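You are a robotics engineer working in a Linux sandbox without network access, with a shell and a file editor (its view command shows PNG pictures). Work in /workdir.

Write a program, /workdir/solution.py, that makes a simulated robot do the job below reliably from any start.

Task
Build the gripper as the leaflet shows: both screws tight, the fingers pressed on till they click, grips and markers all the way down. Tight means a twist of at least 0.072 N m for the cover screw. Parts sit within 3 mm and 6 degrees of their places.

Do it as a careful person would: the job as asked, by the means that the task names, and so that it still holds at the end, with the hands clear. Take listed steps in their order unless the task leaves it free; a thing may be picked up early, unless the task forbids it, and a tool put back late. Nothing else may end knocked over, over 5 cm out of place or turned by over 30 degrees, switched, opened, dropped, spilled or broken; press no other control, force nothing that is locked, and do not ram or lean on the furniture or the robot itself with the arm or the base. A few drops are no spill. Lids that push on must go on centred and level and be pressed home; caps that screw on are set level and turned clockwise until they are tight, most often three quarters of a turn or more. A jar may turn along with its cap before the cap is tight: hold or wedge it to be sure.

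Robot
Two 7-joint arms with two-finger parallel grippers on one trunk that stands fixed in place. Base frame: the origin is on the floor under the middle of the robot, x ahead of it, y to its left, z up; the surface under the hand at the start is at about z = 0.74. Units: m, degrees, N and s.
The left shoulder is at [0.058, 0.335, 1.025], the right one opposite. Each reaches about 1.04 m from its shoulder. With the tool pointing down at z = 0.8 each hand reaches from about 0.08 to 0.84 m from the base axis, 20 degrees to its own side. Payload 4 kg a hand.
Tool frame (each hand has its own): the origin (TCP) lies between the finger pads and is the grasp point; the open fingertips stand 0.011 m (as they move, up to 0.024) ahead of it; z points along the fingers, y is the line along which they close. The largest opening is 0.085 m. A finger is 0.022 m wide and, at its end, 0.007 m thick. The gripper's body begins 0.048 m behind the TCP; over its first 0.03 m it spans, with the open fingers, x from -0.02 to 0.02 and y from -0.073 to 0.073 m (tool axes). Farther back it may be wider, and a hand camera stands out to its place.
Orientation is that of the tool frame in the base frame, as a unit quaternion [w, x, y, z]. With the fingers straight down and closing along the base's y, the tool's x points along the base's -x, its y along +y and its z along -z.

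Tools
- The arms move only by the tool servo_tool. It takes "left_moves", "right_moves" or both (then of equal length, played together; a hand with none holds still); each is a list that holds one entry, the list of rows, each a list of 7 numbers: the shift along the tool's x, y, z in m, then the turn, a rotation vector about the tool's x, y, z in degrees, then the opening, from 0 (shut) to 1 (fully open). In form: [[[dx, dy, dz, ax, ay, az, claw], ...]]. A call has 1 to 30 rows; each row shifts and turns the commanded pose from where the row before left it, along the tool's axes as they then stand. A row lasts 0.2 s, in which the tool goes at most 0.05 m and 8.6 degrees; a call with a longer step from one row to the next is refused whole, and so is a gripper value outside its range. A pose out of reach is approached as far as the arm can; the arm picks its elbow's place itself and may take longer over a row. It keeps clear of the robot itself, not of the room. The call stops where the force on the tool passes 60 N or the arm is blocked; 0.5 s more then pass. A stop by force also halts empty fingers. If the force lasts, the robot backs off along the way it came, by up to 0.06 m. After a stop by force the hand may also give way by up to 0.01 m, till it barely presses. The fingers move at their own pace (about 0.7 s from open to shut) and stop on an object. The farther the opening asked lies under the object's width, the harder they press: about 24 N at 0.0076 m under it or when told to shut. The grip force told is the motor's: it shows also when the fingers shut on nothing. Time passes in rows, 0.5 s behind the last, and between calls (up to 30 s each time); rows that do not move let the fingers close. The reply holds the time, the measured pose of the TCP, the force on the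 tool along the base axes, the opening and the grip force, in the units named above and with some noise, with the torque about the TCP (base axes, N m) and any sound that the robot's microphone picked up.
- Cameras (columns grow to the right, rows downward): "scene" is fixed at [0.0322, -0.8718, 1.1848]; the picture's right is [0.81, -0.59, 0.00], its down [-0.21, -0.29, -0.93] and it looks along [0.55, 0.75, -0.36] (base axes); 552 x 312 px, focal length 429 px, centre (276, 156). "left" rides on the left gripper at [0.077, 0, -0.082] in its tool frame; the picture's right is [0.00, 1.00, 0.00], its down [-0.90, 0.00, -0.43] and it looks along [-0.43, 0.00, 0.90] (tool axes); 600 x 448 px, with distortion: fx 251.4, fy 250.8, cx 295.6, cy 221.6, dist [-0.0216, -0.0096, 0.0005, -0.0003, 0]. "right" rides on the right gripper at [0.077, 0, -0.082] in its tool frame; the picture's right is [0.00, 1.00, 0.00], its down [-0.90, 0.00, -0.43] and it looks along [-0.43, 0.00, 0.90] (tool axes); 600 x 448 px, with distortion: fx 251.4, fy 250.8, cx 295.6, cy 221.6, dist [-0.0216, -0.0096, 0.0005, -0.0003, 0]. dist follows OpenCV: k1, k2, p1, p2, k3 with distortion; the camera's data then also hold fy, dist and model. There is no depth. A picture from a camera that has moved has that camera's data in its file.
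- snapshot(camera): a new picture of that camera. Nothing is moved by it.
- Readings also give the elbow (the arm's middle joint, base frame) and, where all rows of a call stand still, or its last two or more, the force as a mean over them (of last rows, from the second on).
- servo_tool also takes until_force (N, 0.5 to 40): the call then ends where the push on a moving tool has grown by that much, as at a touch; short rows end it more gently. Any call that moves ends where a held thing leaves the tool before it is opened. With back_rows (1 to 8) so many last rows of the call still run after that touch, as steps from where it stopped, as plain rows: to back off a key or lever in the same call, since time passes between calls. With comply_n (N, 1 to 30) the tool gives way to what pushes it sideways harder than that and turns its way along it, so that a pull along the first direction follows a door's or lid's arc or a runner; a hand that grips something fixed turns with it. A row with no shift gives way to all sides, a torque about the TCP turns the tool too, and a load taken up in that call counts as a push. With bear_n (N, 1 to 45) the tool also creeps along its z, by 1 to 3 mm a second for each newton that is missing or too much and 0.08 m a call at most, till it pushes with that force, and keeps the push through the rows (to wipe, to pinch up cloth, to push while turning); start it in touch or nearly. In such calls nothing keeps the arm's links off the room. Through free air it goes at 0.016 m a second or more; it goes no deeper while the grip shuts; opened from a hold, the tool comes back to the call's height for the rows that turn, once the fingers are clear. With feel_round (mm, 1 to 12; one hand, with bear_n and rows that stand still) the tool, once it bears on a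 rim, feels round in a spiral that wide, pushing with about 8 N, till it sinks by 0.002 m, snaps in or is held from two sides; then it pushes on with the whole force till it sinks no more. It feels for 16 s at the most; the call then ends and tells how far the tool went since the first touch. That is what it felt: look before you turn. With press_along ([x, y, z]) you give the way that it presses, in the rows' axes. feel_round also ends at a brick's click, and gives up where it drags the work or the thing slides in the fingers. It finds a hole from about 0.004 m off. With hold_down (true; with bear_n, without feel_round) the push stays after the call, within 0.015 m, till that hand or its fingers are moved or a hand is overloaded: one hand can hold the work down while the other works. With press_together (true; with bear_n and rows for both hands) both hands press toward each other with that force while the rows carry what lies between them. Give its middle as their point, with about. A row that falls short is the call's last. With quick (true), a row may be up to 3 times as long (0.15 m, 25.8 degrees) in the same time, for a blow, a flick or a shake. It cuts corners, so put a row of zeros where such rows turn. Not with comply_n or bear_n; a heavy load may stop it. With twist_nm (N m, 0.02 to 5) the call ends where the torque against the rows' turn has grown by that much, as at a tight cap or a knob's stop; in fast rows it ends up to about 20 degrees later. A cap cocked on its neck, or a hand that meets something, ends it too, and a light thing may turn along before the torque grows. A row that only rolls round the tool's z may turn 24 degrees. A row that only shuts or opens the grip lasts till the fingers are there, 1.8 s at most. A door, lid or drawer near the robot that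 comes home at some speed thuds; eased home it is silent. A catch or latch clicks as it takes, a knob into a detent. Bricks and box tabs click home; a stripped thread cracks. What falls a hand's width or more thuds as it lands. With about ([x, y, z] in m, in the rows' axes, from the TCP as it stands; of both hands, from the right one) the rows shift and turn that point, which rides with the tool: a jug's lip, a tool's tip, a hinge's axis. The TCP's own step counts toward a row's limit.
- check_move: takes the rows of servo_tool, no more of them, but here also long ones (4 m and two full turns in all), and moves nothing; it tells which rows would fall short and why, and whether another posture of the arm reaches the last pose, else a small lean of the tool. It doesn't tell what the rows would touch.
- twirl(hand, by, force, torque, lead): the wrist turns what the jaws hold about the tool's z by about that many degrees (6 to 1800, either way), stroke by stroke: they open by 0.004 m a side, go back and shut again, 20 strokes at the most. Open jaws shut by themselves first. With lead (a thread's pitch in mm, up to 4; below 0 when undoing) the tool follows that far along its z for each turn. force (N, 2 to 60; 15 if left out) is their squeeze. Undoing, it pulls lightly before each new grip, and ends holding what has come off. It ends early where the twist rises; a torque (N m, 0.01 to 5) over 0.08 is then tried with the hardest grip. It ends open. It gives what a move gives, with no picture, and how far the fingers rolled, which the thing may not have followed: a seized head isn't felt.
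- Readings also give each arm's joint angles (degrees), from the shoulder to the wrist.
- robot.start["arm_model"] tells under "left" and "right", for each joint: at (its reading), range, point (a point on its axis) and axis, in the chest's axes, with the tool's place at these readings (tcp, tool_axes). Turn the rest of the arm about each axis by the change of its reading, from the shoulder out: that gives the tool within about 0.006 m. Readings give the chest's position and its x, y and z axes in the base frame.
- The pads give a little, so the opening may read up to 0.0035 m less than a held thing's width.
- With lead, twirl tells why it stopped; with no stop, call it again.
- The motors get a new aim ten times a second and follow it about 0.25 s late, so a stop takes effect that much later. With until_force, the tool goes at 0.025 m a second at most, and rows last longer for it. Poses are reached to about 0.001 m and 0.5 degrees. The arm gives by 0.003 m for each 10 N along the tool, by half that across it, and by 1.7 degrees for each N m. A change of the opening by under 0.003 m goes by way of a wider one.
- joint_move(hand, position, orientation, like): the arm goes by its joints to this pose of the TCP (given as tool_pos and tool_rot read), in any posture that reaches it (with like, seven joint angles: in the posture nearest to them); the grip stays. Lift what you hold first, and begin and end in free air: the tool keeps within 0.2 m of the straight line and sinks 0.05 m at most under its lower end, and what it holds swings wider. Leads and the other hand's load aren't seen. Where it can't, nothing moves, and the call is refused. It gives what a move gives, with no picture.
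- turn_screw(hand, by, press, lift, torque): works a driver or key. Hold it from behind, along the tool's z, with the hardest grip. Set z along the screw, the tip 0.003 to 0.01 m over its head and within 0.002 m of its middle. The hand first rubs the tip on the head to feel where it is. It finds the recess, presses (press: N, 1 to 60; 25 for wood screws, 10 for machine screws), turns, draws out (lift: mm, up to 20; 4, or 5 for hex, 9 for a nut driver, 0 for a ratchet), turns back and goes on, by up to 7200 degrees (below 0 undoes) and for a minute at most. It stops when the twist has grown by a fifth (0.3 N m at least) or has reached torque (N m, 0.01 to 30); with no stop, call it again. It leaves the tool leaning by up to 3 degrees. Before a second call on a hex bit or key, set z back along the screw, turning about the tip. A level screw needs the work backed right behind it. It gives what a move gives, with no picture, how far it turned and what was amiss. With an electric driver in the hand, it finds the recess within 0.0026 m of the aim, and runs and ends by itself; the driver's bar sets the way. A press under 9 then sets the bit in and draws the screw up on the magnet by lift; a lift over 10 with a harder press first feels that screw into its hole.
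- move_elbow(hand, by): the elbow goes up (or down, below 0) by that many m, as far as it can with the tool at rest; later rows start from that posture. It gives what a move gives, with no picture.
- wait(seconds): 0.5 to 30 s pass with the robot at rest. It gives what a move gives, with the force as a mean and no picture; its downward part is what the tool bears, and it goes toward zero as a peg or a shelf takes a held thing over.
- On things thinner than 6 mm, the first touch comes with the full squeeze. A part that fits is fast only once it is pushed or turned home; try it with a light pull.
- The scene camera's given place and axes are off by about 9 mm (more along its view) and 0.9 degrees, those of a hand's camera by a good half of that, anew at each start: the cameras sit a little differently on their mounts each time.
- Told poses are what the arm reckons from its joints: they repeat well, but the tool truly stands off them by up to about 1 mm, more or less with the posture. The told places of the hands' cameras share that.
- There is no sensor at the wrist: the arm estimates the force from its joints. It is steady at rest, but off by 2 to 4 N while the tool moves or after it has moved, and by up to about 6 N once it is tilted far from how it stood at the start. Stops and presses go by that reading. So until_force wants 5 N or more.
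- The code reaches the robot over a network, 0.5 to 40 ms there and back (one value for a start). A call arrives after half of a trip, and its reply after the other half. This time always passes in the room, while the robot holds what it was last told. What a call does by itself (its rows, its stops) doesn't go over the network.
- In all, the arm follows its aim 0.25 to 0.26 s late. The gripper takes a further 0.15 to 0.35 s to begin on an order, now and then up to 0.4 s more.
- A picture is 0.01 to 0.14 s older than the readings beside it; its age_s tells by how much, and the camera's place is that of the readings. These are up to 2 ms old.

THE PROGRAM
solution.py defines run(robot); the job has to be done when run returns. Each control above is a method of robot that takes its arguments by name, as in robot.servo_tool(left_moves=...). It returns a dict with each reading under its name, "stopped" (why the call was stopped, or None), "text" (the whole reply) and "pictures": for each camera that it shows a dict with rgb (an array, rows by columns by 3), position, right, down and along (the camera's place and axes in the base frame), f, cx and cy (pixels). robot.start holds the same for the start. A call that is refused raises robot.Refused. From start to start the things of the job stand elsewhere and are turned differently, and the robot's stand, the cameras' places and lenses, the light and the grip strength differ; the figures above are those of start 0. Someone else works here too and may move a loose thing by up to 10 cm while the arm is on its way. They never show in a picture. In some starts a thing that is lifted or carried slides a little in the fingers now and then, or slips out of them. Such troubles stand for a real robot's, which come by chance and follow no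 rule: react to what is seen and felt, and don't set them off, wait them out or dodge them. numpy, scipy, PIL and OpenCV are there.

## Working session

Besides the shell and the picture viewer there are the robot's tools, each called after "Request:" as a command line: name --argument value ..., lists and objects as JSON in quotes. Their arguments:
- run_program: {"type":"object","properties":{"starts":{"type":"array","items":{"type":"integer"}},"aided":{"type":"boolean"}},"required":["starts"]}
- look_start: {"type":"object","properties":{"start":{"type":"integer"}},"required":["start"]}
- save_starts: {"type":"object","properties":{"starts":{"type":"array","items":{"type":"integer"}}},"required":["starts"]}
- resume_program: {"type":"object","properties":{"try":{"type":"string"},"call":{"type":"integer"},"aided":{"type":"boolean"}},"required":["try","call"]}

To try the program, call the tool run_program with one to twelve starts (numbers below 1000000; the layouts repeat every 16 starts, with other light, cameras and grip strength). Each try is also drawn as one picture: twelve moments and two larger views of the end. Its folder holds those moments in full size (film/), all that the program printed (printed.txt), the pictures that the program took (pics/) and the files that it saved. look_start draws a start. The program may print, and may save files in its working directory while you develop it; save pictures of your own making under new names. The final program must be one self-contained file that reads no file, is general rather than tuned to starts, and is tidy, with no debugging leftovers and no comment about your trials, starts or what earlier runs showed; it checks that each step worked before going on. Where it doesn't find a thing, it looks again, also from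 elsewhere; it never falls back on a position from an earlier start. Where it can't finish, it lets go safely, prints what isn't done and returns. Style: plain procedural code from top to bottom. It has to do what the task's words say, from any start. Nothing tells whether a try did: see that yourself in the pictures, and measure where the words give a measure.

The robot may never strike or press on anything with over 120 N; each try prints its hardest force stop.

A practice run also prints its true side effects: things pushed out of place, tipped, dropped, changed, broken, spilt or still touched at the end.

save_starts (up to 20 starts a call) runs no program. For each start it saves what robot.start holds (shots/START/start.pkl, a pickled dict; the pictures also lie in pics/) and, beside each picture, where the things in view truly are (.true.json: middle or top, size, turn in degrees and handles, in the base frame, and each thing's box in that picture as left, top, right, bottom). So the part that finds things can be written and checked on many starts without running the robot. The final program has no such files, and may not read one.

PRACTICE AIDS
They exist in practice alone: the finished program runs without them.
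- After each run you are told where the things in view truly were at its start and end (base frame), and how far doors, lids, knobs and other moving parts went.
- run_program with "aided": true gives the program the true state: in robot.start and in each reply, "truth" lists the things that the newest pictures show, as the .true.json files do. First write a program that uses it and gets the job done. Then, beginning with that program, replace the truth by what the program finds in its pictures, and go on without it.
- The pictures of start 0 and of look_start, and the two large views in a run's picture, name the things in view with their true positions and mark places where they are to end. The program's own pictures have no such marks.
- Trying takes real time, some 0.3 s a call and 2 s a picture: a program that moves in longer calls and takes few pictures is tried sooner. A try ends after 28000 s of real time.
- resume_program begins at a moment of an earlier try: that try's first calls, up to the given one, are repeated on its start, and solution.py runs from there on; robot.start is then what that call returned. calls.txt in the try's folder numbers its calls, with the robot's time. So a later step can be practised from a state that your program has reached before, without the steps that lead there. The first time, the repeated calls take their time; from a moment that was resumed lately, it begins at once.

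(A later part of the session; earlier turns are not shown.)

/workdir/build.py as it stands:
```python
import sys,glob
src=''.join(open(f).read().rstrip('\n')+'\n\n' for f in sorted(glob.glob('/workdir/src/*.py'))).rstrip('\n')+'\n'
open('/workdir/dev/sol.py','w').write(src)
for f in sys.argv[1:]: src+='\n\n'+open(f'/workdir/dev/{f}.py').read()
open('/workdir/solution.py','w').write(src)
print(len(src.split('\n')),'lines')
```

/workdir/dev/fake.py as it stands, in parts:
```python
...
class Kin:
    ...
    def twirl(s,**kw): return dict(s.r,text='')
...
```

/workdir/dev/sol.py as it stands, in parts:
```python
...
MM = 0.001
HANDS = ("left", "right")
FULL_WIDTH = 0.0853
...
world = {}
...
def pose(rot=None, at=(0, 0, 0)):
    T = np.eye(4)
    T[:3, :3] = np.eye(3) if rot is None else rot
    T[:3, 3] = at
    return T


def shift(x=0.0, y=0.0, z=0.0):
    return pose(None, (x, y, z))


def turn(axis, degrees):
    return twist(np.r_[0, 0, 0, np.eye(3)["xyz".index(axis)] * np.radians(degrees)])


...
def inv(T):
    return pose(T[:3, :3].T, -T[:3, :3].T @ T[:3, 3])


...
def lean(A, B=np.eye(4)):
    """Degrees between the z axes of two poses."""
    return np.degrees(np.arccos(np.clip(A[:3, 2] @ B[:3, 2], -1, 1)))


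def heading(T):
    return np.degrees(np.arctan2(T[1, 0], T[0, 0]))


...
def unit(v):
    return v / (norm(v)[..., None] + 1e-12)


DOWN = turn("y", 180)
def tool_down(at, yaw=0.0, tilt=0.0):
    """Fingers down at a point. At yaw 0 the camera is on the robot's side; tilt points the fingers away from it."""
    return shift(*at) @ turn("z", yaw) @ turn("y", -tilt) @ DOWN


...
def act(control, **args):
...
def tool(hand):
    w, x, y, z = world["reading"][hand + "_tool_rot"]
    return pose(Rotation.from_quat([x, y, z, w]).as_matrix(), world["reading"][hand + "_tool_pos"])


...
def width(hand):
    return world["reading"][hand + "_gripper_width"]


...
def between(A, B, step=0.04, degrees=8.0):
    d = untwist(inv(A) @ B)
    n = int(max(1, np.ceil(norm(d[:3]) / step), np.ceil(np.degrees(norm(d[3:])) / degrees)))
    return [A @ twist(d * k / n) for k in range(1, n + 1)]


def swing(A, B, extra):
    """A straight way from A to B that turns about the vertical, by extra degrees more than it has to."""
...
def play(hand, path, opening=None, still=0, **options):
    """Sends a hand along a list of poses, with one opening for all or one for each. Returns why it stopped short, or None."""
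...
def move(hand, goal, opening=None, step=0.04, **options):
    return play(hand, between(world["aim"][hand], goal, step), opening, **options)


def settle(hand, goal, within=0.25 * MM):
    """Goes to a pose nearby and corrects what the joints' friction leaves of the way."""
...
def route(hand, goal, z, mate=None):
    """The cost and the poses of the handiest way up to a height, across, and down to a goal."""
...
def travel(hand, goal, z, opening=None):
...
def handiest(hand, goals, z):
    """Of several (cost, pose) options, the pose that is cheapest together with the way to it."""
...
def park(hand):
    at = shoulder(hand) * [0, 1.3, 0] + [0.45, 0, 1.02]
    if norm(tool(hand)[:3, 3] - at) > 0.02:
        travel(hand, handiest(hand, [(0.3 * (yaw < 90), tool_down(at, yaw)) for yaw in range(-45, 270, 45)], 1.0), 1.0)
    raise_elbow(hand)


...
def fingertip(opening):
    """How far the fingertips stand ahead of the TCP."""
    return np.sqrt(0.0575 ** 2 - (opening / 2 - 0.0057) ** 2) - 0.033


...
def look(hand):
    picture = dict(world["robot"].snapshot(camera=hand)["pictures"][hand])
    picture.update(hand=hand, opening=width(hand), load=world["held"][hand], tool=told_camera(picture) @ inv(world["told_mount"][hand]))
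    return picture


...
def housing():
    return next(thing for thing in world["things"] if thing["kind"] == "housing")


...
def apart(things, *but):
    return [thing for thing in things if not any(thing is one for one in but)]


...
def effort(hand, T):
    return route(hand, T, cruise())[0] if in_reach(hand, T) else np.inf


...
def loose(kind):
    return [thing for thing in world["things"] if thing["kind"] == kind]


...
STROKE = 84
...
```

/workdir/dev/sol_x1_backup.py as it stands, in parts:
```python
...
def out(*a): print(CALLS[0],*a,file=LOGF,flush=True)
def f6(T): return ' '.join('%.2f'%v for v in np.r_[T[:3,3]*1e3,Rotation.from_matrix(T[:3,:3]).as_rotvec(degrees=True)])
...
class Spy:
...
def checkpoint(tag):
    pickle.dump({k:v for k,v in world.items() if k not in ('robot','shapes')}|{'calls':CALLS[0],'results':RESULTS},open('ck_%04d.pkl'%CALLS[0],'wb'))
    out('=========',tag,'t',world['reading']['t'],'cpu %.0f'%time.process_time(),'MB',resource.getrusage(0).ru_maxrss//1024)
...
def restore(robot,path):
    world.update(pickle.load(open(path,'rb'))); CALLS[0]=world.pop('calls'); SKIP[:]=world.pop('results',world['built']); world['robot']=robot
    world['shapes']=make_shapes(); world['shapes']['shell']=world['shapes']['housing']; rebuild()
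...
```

Request:
resume_program --try "021_start1" --call 377 --aided true

```text
start 1: the program ran to its end; ended at 1149 s after 467 calls; force stops 0; side effects: gr housing is still touched; gr cover is still touched; picture: runs/036_start1/film.png
truly, at the start (base frame, m): gripper housing middle [0.495, -0.165, 0.766], turned 170.0 degrees; servo middle [0.621, 0.095, 0.762], turned -140.0 degrees; pinion middle [0.723, 0.032, 0.745], turned -114.0 degrees; jaw rack middle [0.652, -0.097, 0.757], turned -13.0 degrees; jaw rack middle [0.55, -0.453, 0.757], turned 65.0 degrees; slotted cover middle [0.492, 0.109, 0.744], turned -64.0 degrees; finger grip middle [0.905, 0.088, 0.752], turned -150.0 degrees; finger marker middle [0.624, -0.212, 0.749], turned -138.0 degrees; finger grip middle [0.729, -0.066, 0.752], turned 90.0 degrees; finger marker middle [0.742, -0.224, 0.749], turned 114.0 degrees; cover screw middle [0.713, -0.125, 0.75], turned 16.0 degrees; cover screw middle [0.643, -0.053, 0.75], turned 102.0 degrees; gripper finger middle [0.756, -0.28, 0.767], turned 44.0 degrees; gripper finger middle [0.687, 0.161, 0.767], turned -73.0 degrees; cross screwdriver middle [0.738, -0.442, 0.755], turned -156.0 degrees; rover battery middle [0.559, -0.63, 0.753], turned -90.0 degrees
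truly, at the end (base frame, m): gripper housing middle [0.389, -0.021, 0.764], turned -92.0 degrees; jaw rack middle [0.383, -0.014, 0.797], turned -92.0 degrees; jaw rack middle [0.395, -0.027, 0.797], turned 88.0 degrees; slotted cover middle [0.389, -0.021, 0.795], turned -92.0 degrees; finger grip middle [0.905, 0.088, 0.752], turned -150.0 degrees; finger marker middle [0.624, -0.212, 0.749], turned -138.0 degrees; finger grip middle [0.729, -0.066, 0.752], turned 90.0 degrees; finger marker middle [0.742, -0.224, 0.749], turned 114.0 degrees; cover screw middle [0.391, 0.039, 0.797], turned -15.0 degrees; cover screw middle [0.387, -0.081, 0.792], turned -75.0 degrees; gripper finger middle [0.756, -0.28, 0.767], turned 44.0 degrees; gripper finger middle [0.687, 0.161, 0.767], turned -73.0 degrees
```

```bash
cd /workdir; grep -E " X " runs/036_start1/log.txt | cut -c1-200
```

```text
329 X stroke 15 grip 0.1 None  held [-0.28, -0.34, -0.37, -0.32, -0.24, -0.2, -0.11, -0.08, -0.07] -0.223 open -0.002
347 X stroke 15 grip 0.1 None  held [-0.15, -0.11, -0.05, -0.08, -0.02, -0.06, -0.11, -0.08, -0.12] -0.087 open -0.227
365 X stroke 15 grip 0.0 None  held [-0.23, -0.31, -0.3, -0.13, -0.15, -0.14, -0.23, -0.39, -0.25] -0.237 open -0.268
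383 X stroke 15 grip 0.1 None  held [-0.13, -0.13, -0.12, -0.08, -0.09, -0.09, -0.05, -0.07, -0.06] -0.091 open -0.057
402 X stroke 4 grip 17.4 None [33.0] held [-0.15, -0.17, -0.2, -0.2, -0.23, -0.25, -0.25, -0.22, -0.38] -0.228 open -0.365
421 X stroke 4 grip 16.1 None [4.0] held [-0.17, -0.27, -0.42, -0.39, -0.29, -0.38, -0.23, -0.41, -0.27] -0.314 open -0.287
440 X stroke 4 grip 16.2 None [-1.0] held [-0.27, -0.15, -0.04, -0.05, -0.04, -0.14, -0.03, -0.01, -0.04] -0.086 open -0.122
459 X stroke 4 grip 15.8 None [-3.0] held [-0.2, -0.12, -0.07, -0.07, 0.01, -0.22, -0.14, -0.12, -0.18] -0.123 open -0.208
478 X stroke 4 grip 1.0 stopped in row 3 (ri [-3.0] held [-0.23, -0.31, -0.26, -0.26, -0.24, -0.27, -0.3, -0.26, -0.25] -0.264 open -0.192
497 X stroke 4 grip 30.0 None [-32.0] held [-0.21, -0.26, -0.3, -0.31, -0.31, -0.28, -0.29, -0.3, -0.32] -0.287 open -0.348
516 X stroke 4 grip 26.7 None [-34.0] held [-0.12, -0.03, -0.01, -0.13, -0.11, -0.11, -0.15, -0.2, -0.09] -0.106 open -0.198
535 X stroke 4 grip 28.9 None [-35.0] held [-0.23, -0.24, -0.39, -0.46, -0.48, -0.43, -0.36, -0.3, -0.33] -0.358 open -0.203
553 X stroke 15 grip 0.0 None  held [-0.13, -0.2, -0.11, -0.15, -0.01, -0.03, -0.08, -0.13, -0.23] -0.119 open -0.288
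571 X stroke 15 grip 0.1 None  held [-0.09, -0.1, -0.21, -0.14, -0.16, -0.23, -0.18, -0.25, -0.18] -0.171 open -0.195
589 X stroke 15 grip 0.1 None  held [-0.15, -0.24, -0.22, -0.21, -0.17, -0.15, -0.15, -0.17, -0.15] -0.179 open -0.157
608 X stroke 0 grip 38.6 None [-66.0] held [-0.16, -0.33, -0.48, -0.4, -0.32, -0.33, -0.39, -0.44, -0.41] -0.362 open -0.315
627 X stroke 0 grip 39.0 None [-70.0] held [0.03, 0.05, -0.04, -0.04, -0.24, -0.27, -0.31, -0.19, -0.14] -0.128 open -0.208
646 X stroke 0 grip 39.0 stopped in row 3 (ri [-77.0] held [-0.12, -0.18, -0.15, -0.17, -0.17, -0.18, -0.24, -0.27, -0.25] -0.192 open -0.093
665 X stroke 0 grip 39.0 None [-77.0] held [-0.11, -0.16, -0.14, -0.1, -0.13, -0.14, -0.18, -0.22, -0.19] -0.152 open -0.192
684 X stroke 0 grip 39.1 None [-76.0] held [-0.38, -0.35, -0.28, -0.34, -0.24, 0.04, -0.25, -0.31, -0.05] -0.240 open -0.155
703 X stroke 0 grip 39.2 None [-75.0] held [-0.28, -0.32, -0.32, -0.35, -0.24, -0.31, -0.31, -0.25, -0.2] -0.287 open -0.335
722 X stroke 0 grip 38.2 None [-75.0] held [-0.15, -0.17, -0.18, -0.28, -0.14, -0.03, -0.18, -0.15, -0.23] -0.168 open -0.258
741 X stroke 0 grip 38.9 None [-77.0] held [-0.21, -0.23, -0.2, -0.18, -0.18, -0.13, -0.15, -0.18, -0.21] -0.186 open -0.198
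759 X stroke 15 grip 0.0 None  held [-0.23, -0.26, -0.29, -0.24, -0.29, -0.22, -0.24, -0.27, -0.27] -0.257 open -0.215
777 X stroke 15 grip 0.1 None  held [-0.23, -0.22, -0.27, -0.26, -0.26, -0.2, -0.29, -0.19, -0.21] -0.237 open -0.193
```

```bash
cd /workdir
cat > dev/h_x1.py <<'E'
def run(robot):
    robot=Spy(robot); restore(robot,'/workdir/runs/021_start1/ck_0310.pkl'); hand='right'
    def yaw():
        robot.snapshot(camera=hand); return ([t['yaw'] for t in TRUTH['now'] if t['name'] in('cover screw',) and t['centre'][1]<-.05]+[0])[0]
    def back(T): move(hand,T@shift(z=-.003),.015,still=2); move(hand,T,.015,still=2)
    world['reading']=robot.wait(seconds=.5); world['aim'][hand]=start=tool(hand); world['claw'][hand]=.015/FULL_WIDTH
    start=shift(z=.8228-start[2,3])@start; s=start@shift(z=1.0*MM)
    for tq,force in ((.02,60),(.04,60),(.06,60),(.079,60),(.1,60),(.12,60),(.15,60),(.072,15),(.09,15),(.04,60),(.06,60),(.1,60)):
        for k in range(5):
            y=yaw()
            if y>60 or y<-150: break
            e=s@turn('z',STROKE); back(e); play(hand,[],0,still=3); play(hand,between(e,e@turn('z',-min(84,90-y)),degrees=15)); play(hand,[],.015,still=2)
        back(s); y0=yaw(); t0=world['reading']['t']
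        r=act('twirl',hand=hand,by=240,force=force,lead=.7,torque=tq); world['aim'][hand]=tool(hand); world['claw'][hand]=width(hand)/FULL_WIDTH
        out('X',tq,force,y0,'->',yaw(),'t %.1f'%(r['t']-t0),f6(inv(s)@tool(hand)),[t['centre'] for t in TRUTH['now'] if 'rack' in t['name']])
        H=tool(hand); move(hand,H@shift(z=-.002),.015,still=1); play(hand,swing(world['aim'][hand],s@shift(z=-.002),0))
E
python build.py h_base h_x1
```

```text
1738 lines
```

Request:
resume_program --try "021_start1" --call 377 --aided true

```text
start 1: the program ran to its end; ended at 1181 s after 247 calls; force stops 0; side effects: gr housing is still touched; gr cover is still touched; picture: runs/037_start1/film.png
truly, at the start (base frame, m): gripper housing middle [0.495, -0.165, 0.766], turned 170.0 degrees; servo middle [0.621, 0.095, 0.762], turned -140.0 degrees; pinion middle [0.723, 0.032, 0.745], turned -114.0 degrees; jaw rack middle [0.652, -0.097, 0.757], turned -13.0 degrees; jaw rack middle [0.55, -0.453, 0.757], turned 65.0 degrees; slotted cover middle [0.492, 0.109, 0.744], turned -64.0 degrees; finger grip middle [0.905, 0.088, 0.752], turned -150.0 degrees; finger marker middle [0.624, -0.212, 0.749], turned -138.0 degrees; finger grip middle [0.729, -0.066, 0.752], turned 90.0 degrees; finger marker middle [0.742, -0.224, 0.749], turned 114.0 degrees; cover screw middle [0.713, -0.125, 0.75], turned 16.0 degrees; cover screw middle [0.643, -0.053, 0.75], turned 102.0 degrees; gripper finger middle [0.756, -0.28, 0.767], turned 44.0 degrees; gripper finger middle [0.687, 0.161, 0.767], turned -73.0 degrees; cross screwdriver middle [0.738, -0.442, 0.755], turned -156.0 degrees; rover battery middle [0.559, -0.63, 0.753], turned -90.0 degrees
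truly, at the end (base frame, m): gripper housing middle [0.389, -0.021, 0.764], turned -92.0 degrees; jaw rack middle [0.383, -0.016, 0.797], turned -92.0 degrees; jaw rack middle [0.395, -0.024, 0.797], turned 88.0 degrees; slotted cover middle [0.389, -0.021, 0.795], turned -91.0 degrees; finger grip middle [0.905, 0.088, 0.752], turned -150.0 degrees; finger marker middle [0.624, -0.212, 0.749], turned -138.0 degrees; finger grip middle [0.729, -0.066, 0.752], turned 90.0 degrees; finger marker middle [0.742, -0.224, 0.749], turned 114.0 degrees; cover screw middle [0.391, 0.039, 0.797], turned -15.0 degrees; cover screw middle [0.387, -0.081, 0.792], turned -65.0 degrees; gripper finger middle [0.756, -0.28, 0.767], turned 44.0 degrees; gripper finger middle [0.687, 0.161, 0.767], turned -73.0 degrees
```

```bash
cd /workdir; cat runs/037_start1/log.txt | cut -c1-200
```

```text
316    > fingers rolled: 89.0
316    > strokes: 4
316    > stopped: the twist at the wrist rose to the torque asked for
317 X 0.02 60 116.0 -> 18.0 t 25.3 0.58 0.87 -1.40 -0.23 -0.15 95.04 [[0.383, -0.014, 0.797], [0.395, -0.027, 0.797]]
330    > fingers rolled: 71.0
330    > strokes: 3
330    > stopped: the twist at the wrist rose to the torque asked for
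331 X 0.04 60 90.0 -> 15.0 t 15.1 0.64 0.79 -1.40 0.03 -0.27 85.07 [[0.383, -0.014, 0.797], [0.395, -0.027, 0.797]]
344    > fingers rolled: 103.0
344    > strokes: 3
344    > stopped: the twist at the wrist rose to the torque asked for
345 X 0.06 60 91.0 -> -3.0 t 17.1 0.50 0.81 -1.50 0.14 -0.28 46.17 [[0.383, -0.014, 0.797], [0.395, -0.027, 0.797]]
358    > fingers rolled: 103.0
358    > strokes: 3
358    > stopped: the twist at the wrist rose to the torque asked for
359 X 0.079 60 68.0 -> -34.0 t 19.2 0.87 0.21 -1.39 -0.09 -0.08 104.77 [[0.383, -0.014, 0.797], [0.395, -0.027, 0.797]]
378    > fingers rolled: 240.0
378    > strokes: 6
379 X 0.1 60 90.0 -> -73.0 t 44.0 0.75 0.36 -1.60 0.15 -0.32 84.30 [[0.383, -0.016, 0.797], [0.395, -0.024, 0.797]]
410    > fingers rolled: 240.0
410    > strokes: 3
411 X 0.12 60 91.0 -> -65.0 t 23.7 0.78 0.78 -1.49 0.30 0.16 60.36 [[0.383, -0.016, 0.797], [0.395, -0.024, 0.797]]
436    > fingers rolled: 240.0
436    > strokes: 3
437 X 0.15 60 84.0 -> -66.0 t 23.7 0.67 0.30 -1.40 -0.01 0.04 59.79 [[0.383, -0.016, 0.797], [0.395, -0.024, 0.797]]
468    > fingers rolled: 122.0
468    > strokes: 4
468    > stopped: the twist at the wrist rose to the torque asked for
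469 X 0.072 15 81.0 -> -47.0 t 28.2 0.42 0.74 -1.50 0.24 -0.16 25.94 [[0.383, -0.016, 0.797], [0.395, -0.024, 0.797]]
494    > fingers rolled: 146.0
494    > strokes: 4
494    > stopped: the twist at the wrist rose to the torque asked for
495 X 0.09 15 90.0 -> -42.0 t 25.5 0.94 0.13 -1.29 0.09 -0.21 -34.76 [[0.383, -0.016, 0.797], [0.395, -0.025, 0.797]]
520    > fingers rolled: 71.0
520    > strokes: 3
520    > stopped: the twist at the wrist rose to the torque asked for
521 X 0.04 60 91.0 -> 13.0 t 15.5 0.96 1.19 -1.39 -0.04 -0.10 88.47 [[0.383, -0.016, 0.797], [0.395, -0.024, 0.797]]
534    > fingers rolled: 94.0
534    > strokes: 3
534    > stopped: the twist at the wrist rose to the torque asked for
535 X 0.06 60 91.0 -> -14.0 t 17.5 0.81 0.28 -1.40 0.06 -0.38 57.25 [[0.383, -0.016, 0.797], [0.395, -0.025, 0.797]]
554    > fingers rolled: 240.0
554    > strokes: 5
555 X 0.1 60 91.0 -> -65.0 t 33.4 0.83 1.35 -1.49 0.26 -0.22 58.81 [[0.383, -0.016, 0.797], [0.395, -0.024, 0.797]]
```

```bash
cd /workdir
cat > dev/h_x1.py <<'E'
def run(robot):
    robot=Spy(robot); restore(robot,'/workdir/runs/021_start1/ck_0310.pkl'); hand='right'
    def yaw():
        look(hand); return ([t['yaw'] for t in TRUTH['now'] if t['name'] in('cover screw',) and t['centre'][1]<-.05]+[0])[0]
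    def back(T): move(hand,T@shift(z=-.003),.015,still=2); move(hand,T,.015,still=2)
    world['reading']=robot.wait(seconds=.5); world['aim'][hand]=start=tool(hand); world['claw'][hand]=.015/FULL_WIDTH
    start=shift(z=.8228-start[2,3])@start; s=start@shift(z=1.0*MM)
    back(s); act('twirl',hand=hand,by=240,force=60,lead=.7,torque=.04); world['aim'][hand]=tool(hand); world['claw'][hand]=width(hand)/FULL_WIDTH
    m=start@turn('z',42); move(hand,world['aim'][hand]@shift(z=-.012),step=.004); move(hand,m@shift(z=-.012),still=1); out('X',yaw())
    W=housing()['pose']; H=pose(W[:3,:3],(m@shift(z=fingertip(.009)))[:3,3]+[0,0,.004]); sg=np.sign((inv(W)@H)[0,3]); H=H@turn('z',90-90*sg)
    R=pose((inv(H)@m)[:3,:3]); play(hand,[],0,still=3)
    for N in (15,20,25,30,35,40):
        T=H@shift(y=-.004)@turn('x',10)@shift(.004,-.00375,fingertip(0))@R
        move(hand,T@shift(z=-.005),still=1); settle(hand,T@shift(z=-.002)); f0=np.array(world['reading'][hand+'_contact_force'])
        play(hand,[],still=8,bear_n=N); o=[]; T1=tool(hand)
        out('X pressed',f6(inv(T)@T1),np.round(H[:3,:3].T@(world['reading'][hand+'_contact_force']-f0),1),width(hand),yaw())
        for k in range(4):
            why=play(hand,[shift(*-H[:3,0]*.001*j)@world['aim'][hand] for j in (1,2,3,4)],still=2,bear_n=N)
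            out('X',N,k,np.round(H[:3,:3].T@(tool(hand)[:3,3]-T1[:3,3])*1e3,1),np.round(H[:3,:3].T@(world['reading'][hand+'_contact_force']-f0),1),width(hand),why,yaw(),[(t['centre'],t['yaw']) for t in TRUTH['now'] if 'housing' in t['name']])
            if H[:3,0]@(tool(hand)[:3,3]-T1[:3,3])<-.007: break
        move(hand,tool(hand)@shift(z=-.012),step=.004,still=1)
E
python build.py h_base h_x1
```

```text
1743 lines
```

Request:
resume_program --try "021_start1" --call 377 --aided true

```text
start 1: the program ran to its end; ended at 723 s after 114 calls; force stops 0; side effects: gr housing is still touched; gr cover is still touched; gr screw1 is still touched; picture: runs/038_start1/film.png
truly, at the start (base frame, m): gripper housing middle [0.495, -0.165, 0.766], turned 170.0 degrees; servo middle [0.621, 0.095, 0.762], turned -140.0 degrees; pinion middle [0.723, 0.032, 0.745], turned -114.0 degrees; jaw rack middle [0.652, -0.097, 0.757], turned -13.0 degrees; jaw rack middle [0.55, -0.453, 0.757], turned 65.0 degrees; slotted cover middle [0.492, 0.109, 0.744], turned -64.0 degrees; finger grip middle [0.905, 0.088, 0.752], turned -150.0 degrees; finger marker middle [0.624, -0.212, 0.749], turned -138.0 degrees; finger grip middle [0.729, -0.066, 0.752], turned 90.0 degrees; finger marker middle [0.742, -0.224, 0.749], turned 114.0 degrees; cover screw middle [0.713, -0.125, 0.75], turned 16.0 degrees; cover screw middle [0.643, -0.053, 0.75], turned 102.0 degrees; gripper finger middle [0.756, -0.28, 0.767], turned 44.0 degrees; gripper finger middle [0.687, 0.161, 0.767], turned -73.0 degrees; cross screwdriver middle [0.738, -0.442, 0.755], turned -156.0 degrees; rover battery middle [0.559, -0.63, 0.753], turned -90.0 degrees
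truly, at the end (base frame, m): gripper housing middle [0.39, -0.02, 0.764], turned -91.0 degrees; jaw rack middle [0.384, -0.013, 0.797], turned -91.0 degrees; jaw rack middle [0.396, -0.025, 0.797], turned 88.0 degrees; slotted cover middle [0.39, -0.019, 0.795], turned -92.0 degrees; finger grip middle [0.905, 0.088, 0.752], turned -150.0 degrees; finger marker middle [0.624, -0.212, 0.749], turned -138.0 degrees; finger grip middle [0.729, -0.066, 0.752], turned 90.0 degrees; finger marker middle [0.742, -0.224, 0.749], turned 114.0 degrees; cover screw middle [0.391, 0.04, 0.797], turned -15.0 degrees; cover screw middle [0.389, -0.08, 0.793], turned 23.0 degrees; gripper finger middle [0.756, -0.28, 0.767], turned 44.0 degrees; gripper finger middle [0.687, 0.161, 0.767], turned -73.0 degrees
```

```bash
cd /workdir; cat runs/038_start1/log.txt | cut -c1-200
```

```text
314    > fingers rolled: 77.0
314    > strokes: 2
314    > stopped: the twist at the wrist rose to the torque asked for
317 X 38.0
327 X pressed -0.22 -0.02 0.94 -0.06 -0.40 -0.05 [-0.  -5.  14.1] 0.0 0
329 X 15 0 [-0.9  0.3  0.1] [ 4.5 -1.9 13.2] 0.0 None 0 [([0.389, -0.021, 0.764], -92.0)]
331 X 15 1 [-5.2  1.5  0.7] [ 6.8 -1.6 14. ] 0.0 None 35.0 [([0.389, -0.021, 0.764], -92.0)]
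333 X 15 2 [-10.    2.5   0.8] [ 7.7 -1.2 14.3] 0.0 None 33.0 [([0.389, -0.021, 0.764], -92.0)]
343 X pressed 0.02 1.28 2.54 -0.54 -0.05 0.16 [ 3.4 -7.2 19.6] 0.0 0
345 X 20 0 [-0.3  0.  -0. ] [10.  -5.5 19.4] 0.0 None 0 [([0.389, -0.021, 0.764], -92.0)]
347 X 20 1 [-1.1  0.   0.1] [15.  -6.5 19.2] 0.0 None 0 [([0.389, -0.021, 0.764], -92.0)]
349 X 20 2 [-6.1 -0.2  0.2] [13.3 -6.5 18. ] 0.0 None 26.0 [([0.389, -0.021, 0.764], -91.0)]
351 X 20 3 [-6.4 -0.1  0.2] [17.  -5.6 19.7] 0.0 None 26.0 [([0.389, -0.021, 0.764], -91.0)]
361 X pressed -0.39 0.98 2.49 -0.47 -0.33 -0.30 [ 2.  -8.5 22.4] 0.0 0
363 X 25 0 [-0.2  0.1  0.1] [10.9 -6.8 23.9] 0.0 None 0 [([0.389, -0.021, 0.764], -92.0)]
365 X 25 1 [-0.6  0.2  0.1] [15.9 -6.8 23. ] 0.0 None 0 [([0.389, -0.021, 0.764], -91.0)]
367 X 25 2 [-1.3  0.1  0.2] [21.3 -7.3 25.4] 0.0 None 0 [([0.389, -0.021, 0.764], -91.0)]
369 X 25 3 [-9.1  0.1 -0. ] [15.4 -9.4 23.7] 0.0 None 26.0 [([0.39, -0.02, 0.764], -91.0)]
379 X pressed -0.90 0.92 2.61 -0.06 -0.41 -0.21 [ 3.1 -7.8 24.8] 0.0 0
381 X 30 0 [-0.2  0.1 -0. ] [ 9.9 -8.1 27.3] 0.0 None 0 [([0.389, -0.021, 0.764], -91.0)]
383 X 30 1 [-0.7  0.4 -0. ] [15.  -7.4 26.5] 0.0 None 0 [([0.389, -0.021, 0.764], -91.0)]
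385 X 30 2 [-1.2  0.5  0.1] [22.  -8.6 28.1] 0.0 None 0 [([0.389, -0.021, 0.764], -91.0)]
387 X 30 3 [-4.9  0.3  0.1] [22.6 -7.7 24.9] 0.0 None 26.0 [([0.39, -0.02, 0.764], -91.0)]
397 X pressed -0.51 0.61 2.66 -0.05 -0.24 -0.07 [  3.  -10.3  33.8] 0.0 0
399 X 35 0 [-0.2  0.1 -0. ] [ 9.1 -8.6 34.3] 0.0 None 0 [([0.389, -0.021, 0.764], -91.0)]
401 X 35 1 [-0.5  0.1 -0. ] [15.5 -7.3 32.8] 0.0 None 0 [([0.389, -0.021, 0.764], -91.0)]
403 X 35 2 [-1.1  0.1  0.1] [22.6 -9.  35.8] 0.0 None 0 [([0.39, -0.021, 0.764], -91.0)]
405 X 35 3 [-1.9  0.1  0.1] [25.8 -7.6 33.3] 0.0 None 0 [([0.39, -0.02, 0.764], -91.0)]
415 X pressed 0.36 -0.27 2.51 0.35 -0.28 0.43 [  4.9 -10.6  37.6] 0.0 0
417 X 40 0 [-0.2  0.2  0. ] [ 11.4 -10.6  39.4] 0.0 None 0 [([0.389, -0.021, 0.764], -91.0)]
419 X 40 1 [-0.7  0.5 -0.2] [17.6 -9.2 39.1] 0.0 None 0 [([0.39, -0.021, 0.764], -91.0)]
421 X 40 2 [-1.3  0.4 -0.3] [22.8 -9.7 38.2] 0.0 None 0 [([0.39, -0.021, 0.764], -91.0)]
423 X 40 3 [-2.8  0.  -0.1] [ 27.  -10.9  38.6] 0.0 None 0 [([0.39, -0.02, 0.764], -91.0)]
```

```bash
cd /workdir; python - <<'E'
s=open('dev/h_x1.py').read()
s=s.replace("shift(.004,-.00375,fingertip(0))","shift(.004,.005,fingertip(0))").replace("(15,20,25,30,35,40)","(10,15,20,25,30,35)")
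s=s.replace("""look(hand); return ([t['yaw'] for t in TRUTH['now'] if t['name'] in('cover screw',) and t['centre'][1]<-.05]+[0])[0]""",
"""for c in (hand,'scene','left'):
            robot.snapshot(camera=c); f=[(t['yaw'],t['centre'],t['tilt']) for t in TRUTH['now'] if t['name'] in('cover screw',) and t['centre'][1]<-.05]
            if f: return f[0]""")
open('dev/h_x1.py','w').write(s)
E
python build.py h_base h_x1
```

```text
1745 lines
```

Request:
resume_program --try "021_start1" --call 377 --aided true

```text
start 1: the program ran to its end; ended at 731 s after 159 calls; force stops 0; side effects: gr housing is still touched; gr cover is still touched; gr screw1 is still touched; picture: runs/039_start1/film.png
truly, at the start (base frame, m): gripper housing middle [0.495, -0.165, 0.766], turned 170.0 degrees; servo middle [0.621, 0.095, 0.762], turned -140.0 degrees; pinion middle [0.723, 0.032, 0.745], turned -114.0 degrees; jaw rack middle [0.652, -0.097, 0.757], turned -13.0 degrees; jaw rack middle [0.55, -0.453, 0.757], turned 65.0 degrees; slotted cover middle [0.492, 0.109, 0.744], turned -64.0 degrees; finger grip middle [0.905, 0.088, 0.752], turned -150.0 degrees; finger marker middle [0.624, -0.212, 0.749], turned -138.0 degrees; finger grip middle [0.729, -0.066, 0.752], turned 90.0 degrees; finger marker middle [0.742, -0.224, 0.749], turned 114.0 degrees; cover screw middle [0.713, -0.125, 0.75], turned 16.0 degrees; cover screw middle [0.643, -0.053, 0.75], turned 102.0 degrees; gripper finger middle [0.756, -0.28, 0.767], turned 44.0 degrees; gripper finger middle [0.687, 0.161, 0.767], turned -73.0 degrees; cross screwdriver middle [0.738, -0.442, 0.755], turned -156.0 degrees; rover battery middle [0.559, -0.63, 0.753], turned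 -90.0 degrees
truly, at the end (base frame, m): gripper housing middle [0.389, -0.021, 0.764], turned -92.0 degrees; jaw rack middle [0.383, -0.016, 0.797], turned -92.0 degrees; jaw rack middle [0.395, -0.025, 0.797], turned 88.0 degrees; slotted cover middle [0.389, -0.021, 0.795], turned -92.0 degrees; finger grip middle [0.905, 0.088, 0.752], turned -150.0 degrees; finger marker middle [0.624, -0.212, 0.749], turned -138.0 degrees; finger grip middle [0.729, -0.066, 0.752], turned 90.0 degrees; finger marker middle [0.742, -0.224, 0.749], turned 114.0 degrees; cover screw middle [0.391, 0.039, 0.797], turned -15.0 degrees; cover screw middle [0.388, -0.081, 0.792], turned -4.0 degrees; gripper finger middle [0.756, -0.28, 0.767], turned 44.0 degrees; gripper finger middle [0.687, 0.161, 0.767], turned -73.0 degrees
```

```bash
cd /workdir; cat runs/039_start1/log.txt | cut -c1-200
```

```text
314    > fingers rolled: 100.0
314    > strokes: 4
314    > stopped: the twist at the wrist rose to the torque asked for
317 X (3.0, [0.387, -0.081, 0.793], 0)
329 X pressed -0.58 0.34 0.48 -0.13 0.16 -0.18 [-0.7 -3.9  7.7] 0.0 None
333 X 10 0 [-2.   0.7 -0. ] [ 4.  -2.1  7.2] 0.0 None None [([0.389, -0.021, 0.764], -92.0)]
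337 X 10 1 [-5.7  1.6 -0.2] [ 5.4 -1.4  8.5] 0.0 None None [([0.389, -0.021, 0.764], -92.0)]
339 X 10 2 [-9.5  1.8 -0.2] [ 5.1 -0.5  8.5] 0.0 None (3.0, [0.387, -0.081, 0.793], 0) [([0.389, -0.021, 0.764], -92.0)]
351 X pressed 0.51 -0.12 0.96 0.10 -0.07 -0.00 [ 1.4 -3.8 13.6] 0.0 None
355 X 15 0 [-1.2  0.4  0.1] [ 5.  -3.1 13.8] 0.0 None None [([0.389, -0.021, 0.764], -92.0)]
359 X 15 1 [-5.3  1.5  0.1] [ 7.9 -1.6 14.1] 0.0 None None [([0.389, -0.021, 0.764], -92.0)]
361 X 15 2 [-8.8  1.8  0.2] [ 8.3 -0.6 13.4] 0.0 None (3.0, [0.387, -0.081, 0.792], 0) [([0.389, -0.021, 0.764], -92.0)]
373 X pressed -0.07 0.57 0.74 -0.06 -0.40 -0.05 [ 3.3 -6.7 17.4] 0.0 None
377 X 20 0 [-0.4  0.2  0.1] [ 8.2 -5.  16.7] 0.0 None None [([0.389, -0.021, 0.764], -92.0)]
381 X 20 1 [-2.9  1.5 -0.4] [10.3 -3.4 15.9] 0.0 None None [([0.389, -0.021, 0.764], -92.0)]
385 X 20 2 [-7.   2.3 -0.3] [11.5 -4.9 19.4] 0.0 None None [([0.389, -0.021, 0.764], -92.0)]
387 X 20 3 [-10.6   2.4  -0.2] [ 9.7 -4.  20. ] 0.0 None (1.0, [0.388, -0.081, 0.792], 0) [([0.389, -0.021, 0.764], -91.0)]
399 X pressed -1.20 -0.22 1.19 0.18 -0.49 -0.13 [ 3.  -7.8 23.9] 0.0 None
403 X 25 0 [-0.3  0.3  0. ] [ 8.5 -7.7 22.7] 0.0 None None [([0.389, -0.021, 0.764], -92.0)]
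407 X 25 1 [-1.2  0.7 -0. ] [12.9 -6.4 22.5] 0.0 None None [([0.389, -0.021, 0.764], -91.0)]
411 X 25 2 [-5.8  1.1 -0. ] [12.8 -6.4 22.4] 0.0 None None [([0.389, -0.021, 0.764], -91.0)]
413 X 25 3 [-9.   1.3 -0. ] [12.8 -6.5 22.7] 0.0 None (-1.0, [0.388, -0.081, 0.792], 0) [([0.389, -0.021, 0.764], -91.0)]
425 X pressed -0.72 -0.69 1.48 -0.05 -0.05 0.24 [ 3.8 -6.8 26.3] 0.0 None
429 X 30 0 [-0.3  0.3  0. ] [ 9.3 -7.7 27.4] 0.0 None None [([0.389, -0.021, 0.764], -91.0)]
433 X 30 1 [-0.8  0.3  0.1] [15.6 -7.1 27.9] 0.0 None None [([0.389, -0.021, 0.764], -91.0)]
437 X 30 2 [-4.4  0.9  0.1] [16.8 -7.  28.3] 0.0 None None [([0.389, -0.021, 0.764], -91.0)]
441 X 30 3 [-8.2  1.  -0. ] [15.6 -5.6 27. ] 0.0 None None [([0.389, -0.021, 0.764], -91.0)]
452 X pressed 0.28 -0.73 1.48 -0.39 -0.40 -0.13 [ 4.2 -8.9 32.7] 0.0 None
456 X 35 0 [-0.4  0.2  0.1] [ 8.5 -9.1 33.1] 0.0 None None [([0.389, -0.022, 0.764], -92.0)]
460 X 35 1 [-0.7  0.3  0.1] [14.5 -7.3 33.4] 0.0 None None [([0.389, -0.022, 0.764], -92.0)]
464 X 35 2 [-4.9  0.5  0.1] [17.2 -8.1 34.2] 0.0 None None [([0.389, -0.022, 0.764], -92.0)]
468 X 35 3 [-8.3  1.1 -0.2] [17.  -9.4 35.6] 0.0 None None [([0.389, -0.022, 0.764], -91.0)]
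```

```bash
cd /workdir
ls runs/034_start1/p; cat dev/showp.py; python - <<'E'
import pickle,cv2,numpy as np,glob
ims=[]
for f in sorted(glob.glob('runs/034_start1/p/*.pkl')):
    p=pickle.load(open(f,'rb')); im=p['rgb'][:,:,::-1].copy(); cv2.putText(im,f[-8:-4],(5,20),0,.6,(0,0,255),2); ims.append(im)
ims=ims[:6]
cv2.imwrite('v/a.png',np.vstack([np.hstack(ims[:3]),np.hstack(ims[3:6])]))
E
```

```text
0320.pkl
0326.pkl
0328.pkl
0330.pkl
0336.pkl
0338.pkl
from dbg import *
world['shapes']=make_shapes()
def loadp(run,n):
    p=pickle.load(open(glob.glob(f'/workdir/runs/{run}*/p/%04d.pkl'%n)[0],'rb')); world['mount']=p['state']['mount']; return p
if __name__=='__main__':
    ims=[]
    for n in sys.argv[3:]:
        p=loadp(sys.argv[2],int(n)); ims.append(np.ascontiguousarray((255*(p['rgb']/255)**.75).astype(np.uint8)[::-1,::-1]))
    save('/workdir/v/%s.png'%sys.argv[1],grid(ims,2 if len(ims)<5 else 3))
```

View /workdir/v/a.png

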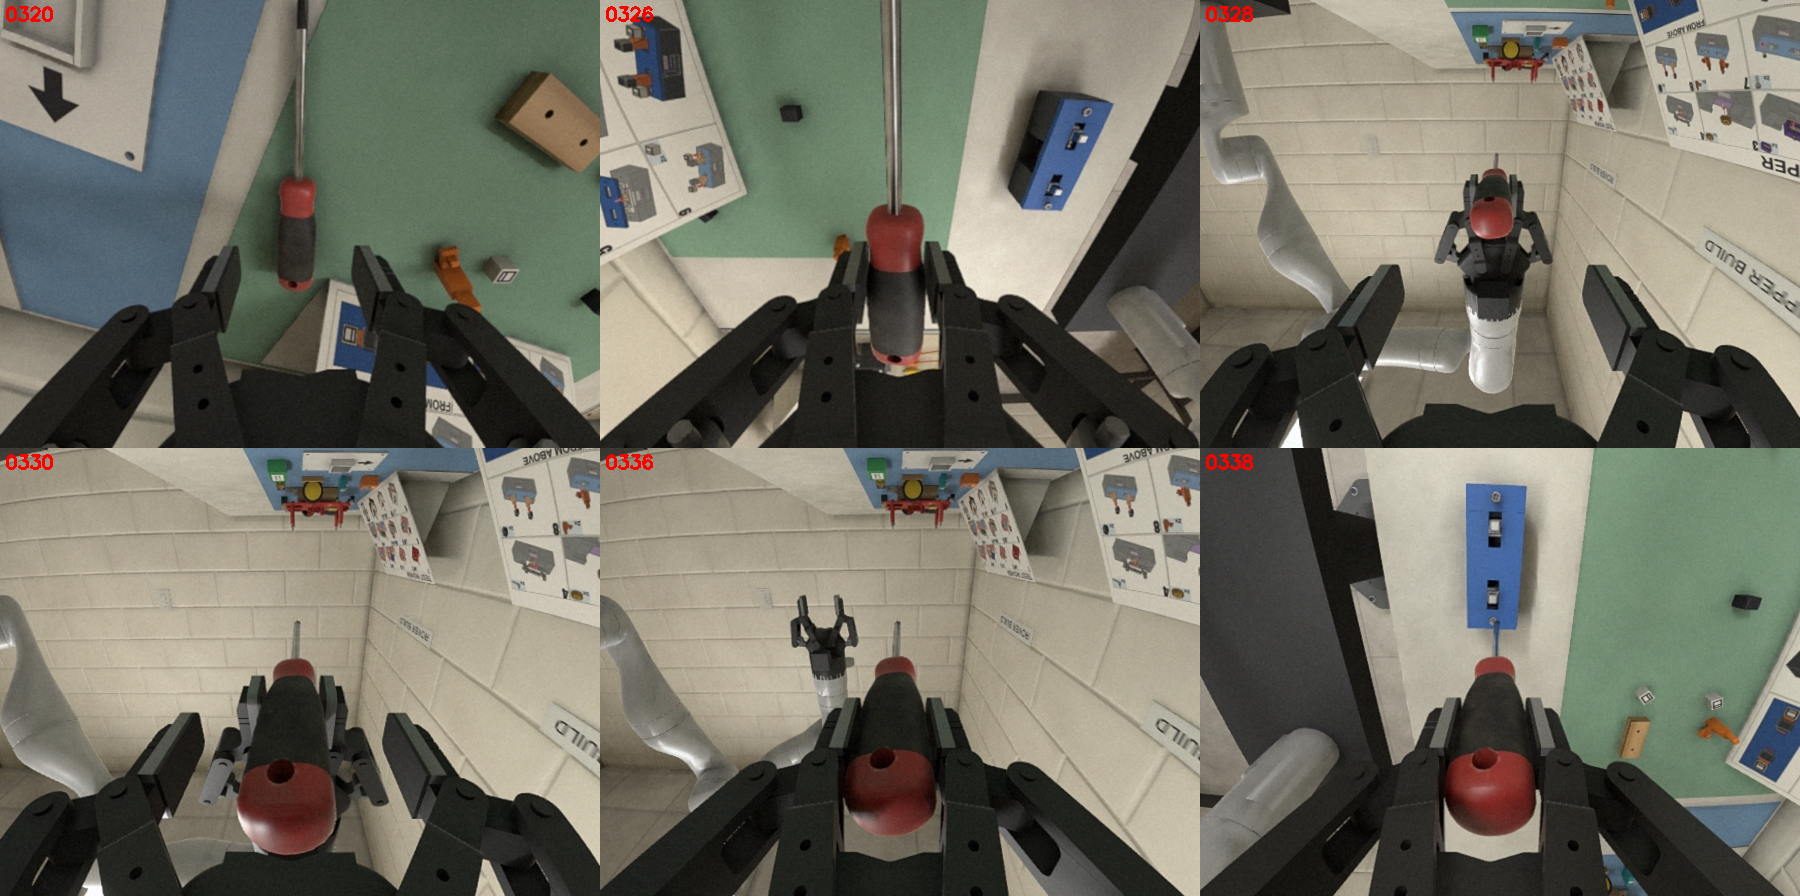

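```bash
cd /workdir; cat > dev/h_x1.py <<'E'
def tr():
    p=look('left')
    return [t for t in TRUTH['now'] if 'screw' in t['name']]
def run(robot):
    robot=Spy(robot); restore(robot,'/workdir/runs/021_start1/ck_0310.pkl')
    world['reading']=robot.wait(seconds=.5)
    for h in HANDS: world['aim'][h]=tool(h)
    world['claw']['right']=.015/FULL_WIDTH; world['claw']['left']=0
    move('right',shift(z=.05)@tool('right'),step=.01); park('right'); play('left',[],.08,still=3); move('left',tool('left')@shift(z=-.06),step=.01); park('left')
    d=loose('screwdriver')[0]
    world['things']=apart(world['things'],d); AX=shift(z=0.0155)@turn('y',90)
    for k in range(4):
        G=min([tool_down((-.035,0,.012+.008),y,t) for y in (0,180) for t in (0,10,-10)],key=lambda G:route('right',d['pose']@G@shift(z=-.08),.92)[0]+effort('right',d['pose']@G)+lean(G,DOWN)/20)
        travel('right',d['pose']@G@shift(z=-.08),.92,.06); p=look('right')
        t=[t for t in TRUTH['now'] if 'driver' in t['name']][0]; d['pose']=shift(*t['centre'][:2],.7395)@turn('z',t['yaw'])
        move('right',d['pose']@G@shift(z=-.05),still=1); move('right',d['pose']@G,step=.005,still=1,until_force=9); play('right',[],0,still=4); out('X w',width('right'))
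        inh=inv(tool('right'))@d['pose']@AX; inh[1,3]=0
        if not move('right',shift(z=.2)@world['aim']['right'],step=.015): break
        play('right',[],.06,still=4); look('right'); t=[t for t in TRUTH['now'] if 'driver' in t['name']][0]; d['pose']=shift(*t['centre'][:2],.7395)@turn('z',t['yaw'])
    travel('right',handiest('right',[(abs(a+90)/30,shift(x,-.08,1.0)@turn('z',a)@turn('y',90)@inv(inh)) for a in (-90,-60,-120,-45) for x in (.5,.6)],1.0),1.0); look('right')
    A=tool('right')@inh; out('X',f6(A),[t for t in TRUTH['now'] if 'driver' in t['name']])
    best=min([(route('left',A@shift(z=-.18)@turn('z',a),1.0)[0],a) for a in (90,270)]); out('X',best); L=A@turn('z',best[1])
    travel('left',L@shift(z=-.18),1.0,.05); look('left'); move('left',L@shift(z=-.082),step=.01,still=2,until_force=9); settle('left',L@shift(z=-.082)); look('left'); play('left',[],0,still=4); out('X w',width('left'))
    play('right',[],.06,still=3); move('right',shift(z=.06)@world['aim']['right'],step=.01); park('right')
    inl=inv(tool('left'))@A; look('left')
    screw=world['built'][-2]; S=housing()['pose']@screw['seat']
    head=np.array([.3872,-.081,.803])
    travel('left',handiest('left',[(0,tool_down(head+[0,0,.184+.04],y)) for y in range(0,360,30)],1.08),1.08); look('left'); checkpoint('over')
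    for tq in (.09,.12):
        T=tr(); d=[t for t in T if 'driver' in t['name']][0]; H=tool('left')
        ax=unit(np.array(d['centre'])-np.array(d['handles'][0])); tip=np.array(d['centre'])+unit(H[:3,2]+unit(np.array(d['centre'])-H[:3,3]))*.102; out('X',d,f6(H@DOWN),tip,width('left'))
        goal=shift(*head+[0,0,.005]-tip)@H
        move('left',shift(z=.005)@goal,still=1); settle('left',goal); T=tr()
        r=act('turn_screw',hand='left',by=300,press=10,lift=4,torque=tq)
        world['aim']['left']=tool('left')
        T=tr(); out('X',tq,[(t['name'][:7],t['centre'],t['yaw']) for t in T],[(t['centre'],t['yaw']) for t in TRUTH['now'] if 'housing' in t['name']],f6(tool('left')@DOWN),r['t'])
        H=tool('left'); move('left',shift(z=.015)@H,step=.005); move('left',pose(tool_down((0,0,0),heading(H@DOWN))[:3,:3],H[:3,3]+[0,0,.02]),still=2)
E
python build.py h_base h_x1
```

```text
1759 lines
```

Request:
resume_program --try "021_start1" --call 377 --aided true

```text
start 1: the program ran to its end; ended at 731 s after 60 calls; force stops 0; side effects: gr driver is still touched; picture: runs/040_start1/film.png
truly, at the start (base frame, m): gripper housing middle [0.495, -0.165, 0.766], turned 170.0 degrees; servo middle [0.621, 0.095, 0.762], turned -140.0 degrees; pinion middle [0.723, 0.032, 0.745], turned -114.0 degrees; jaw rack middle [0.652, -0.097, 0.757], turned -13.0 degrees; jaw rack middle [0.55, -0.453, 0.757], turned 65.0 degrees; slotted cover middle [0.492, 0.109, 0.744], turned -64.0 degrees; finger grip middle [0.905, 0.088, 0.752], turned -150.0 degrees; finger marker middle [0.624, -0.212, 0.749], turned -138.0 degrees; finger grip middle [0.729, -0.066, 0.752], turned 90.0 degrees; finger marker middle [0.742, -0.224, 0.749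], turned 114.0 degrees; cover screw middle [0.713, -0.125, 0.75], turned 16.0 degrees; cover screw middle [0.643, -0.053, 0.75], turned 102.0 degrees; gripper finger middle [0.756, -0.28, 0.767], turned 44.0 degrees; gripper finger middle [0.687, 0.161, 0.767], turned -73.0 degrees; cross screwdriver middle [0.738, -0.442, 0.755], turned -156.0 degrees; rover battery middle [0.559, -0.63, 0.753], turned -90.0 degrees
truly, at the end (base frame, m): gripper housing middle [0.389, -0.021, 0.764], turned -92.0 degrees; servo middle [0.389, -0.021, 0.768], turned -92.0 degrees; jaw rack middle [0.383, -0.016, 0.797], turned -92.0 degrees; jaw rack middle [0.395, -0.025, 0.797], turned 87.0 degrees; slotted cover middle [0.388, -0.021, 0.795], turned -92.0 degrees; finger grip middle [0.905, 0.088, 0.752], turned -150.0 degrees; finger marker middle [0.624, -0.212, 0.749], turned -138.0 degrees; finger grip middle [0.729, -0.066, 0.752], turned 90.0 degrees; finger marker middle [0.742, -0.224, 0.749], turned 114.0 degrees; cover screw middle [0.391, 0.039, 0.797], turned -15.0 degrees; cover screw middle [0.387, -0.081, 0.793], turned 116.0 degrees; gripper finger middle [0.756, -0.28, 0.767], turned 44.0 degrees; gripper finger middle [0.687, 0.161, 0.767], turned -73.0 degrees; cross screwdriver middle [0.391, -0.096, 0.893], turned -27.0 degrees; rover battery middle [0.559, -0.63, 0.753], turned -90.0 degrees; rover deck middle [0.699, -0.605, 0.748], turned -90.0 degrees
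```

```bash
cd /workdir; cat runs/040_start1/log.txt | cut -c1-400
```

```text
314    > right hand out of reach, approached as far as the arm can: row 1
318    > left hand out of reach, approached as far as the arm can: row 1
323 X w 0.0329
326 X 600.08 -80.39 1001.13 69.47 69.56 -69.34 [{'name': 'cross screwdriver', 'centre': [0.6, -0.081, 1.001], 'size': [0.204, 0.034, 0.031], 'yaw': -90.0, 'tilt': 1, 'foot_top_z': [0.985, 1.018], 'handles': [[0.6, -0.024, 1.001]]}]
326 X (0.425, 90)
337 X w 0.0305
341    > right hand out of reach, approached as far as the arm can: row 1
344 ========= over t 661.0 cpu 2 MB 109
345 X {'name': 'cross screwdriver', 'centre': [0.387, -0.082, 0.945], 'size': [0.204, 0.034, 0.031], 'yaw': -75.0, 'tilt': 89, 'foot_top_z': [0.843, 1.047], 'handles': [[0.387, -0.08, 1.001]]} 386.70 -80.70 1027.40 -0.36 0.54 179.88 [ 0.38738935 -0.08311072  0.84300679] 0.03
354    > turned: 0.0
354    > stopped: the bit has slid off the head
355 X 0.09 [('cover s', [0.391, 0.039, 0.797], -15.0), ('cover s', [0.387, -0.081, 0.793], 116.0), ('cross s', [0.384, -0.062, 0.899], 87.0)] [([0.389, -0.021, 0.764], -92.0)] 383.80 -68.20 981.50 3.44 0.23 -9.07 697.1
358 X {'name': 'cross screwdriver', 'centre': [0.383, -0.067, 0.919], 'size': [0.204, 0.034, 0.031], 'yaw': 78.0, 'tilt': 88, 'foot_top_z': [0.816, 1.021], 'handles': [[0.383, -0.069, 0.975]]} 383.40 -69.10 1001.20 0.23 -0.11 -9.06 [ 0.38286968 -0.06550214  0.81701108] 0.0295
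367    > turned: 0.0
367    > stopped: the bit has slid off the head
368 X 0.12 [('cover s', [0.391, 0.039, 0.797], -15.0), ('cover s', [0.387, -0.081, 0.793], 116.0), ('cross s', [0.397, -0.097, 0.874], -15.0)] [([0.389, -0.021, 0.764], -92.0)] 387.70 -94.50 959.60 3.04 -2.91 -104.59 728.7
```

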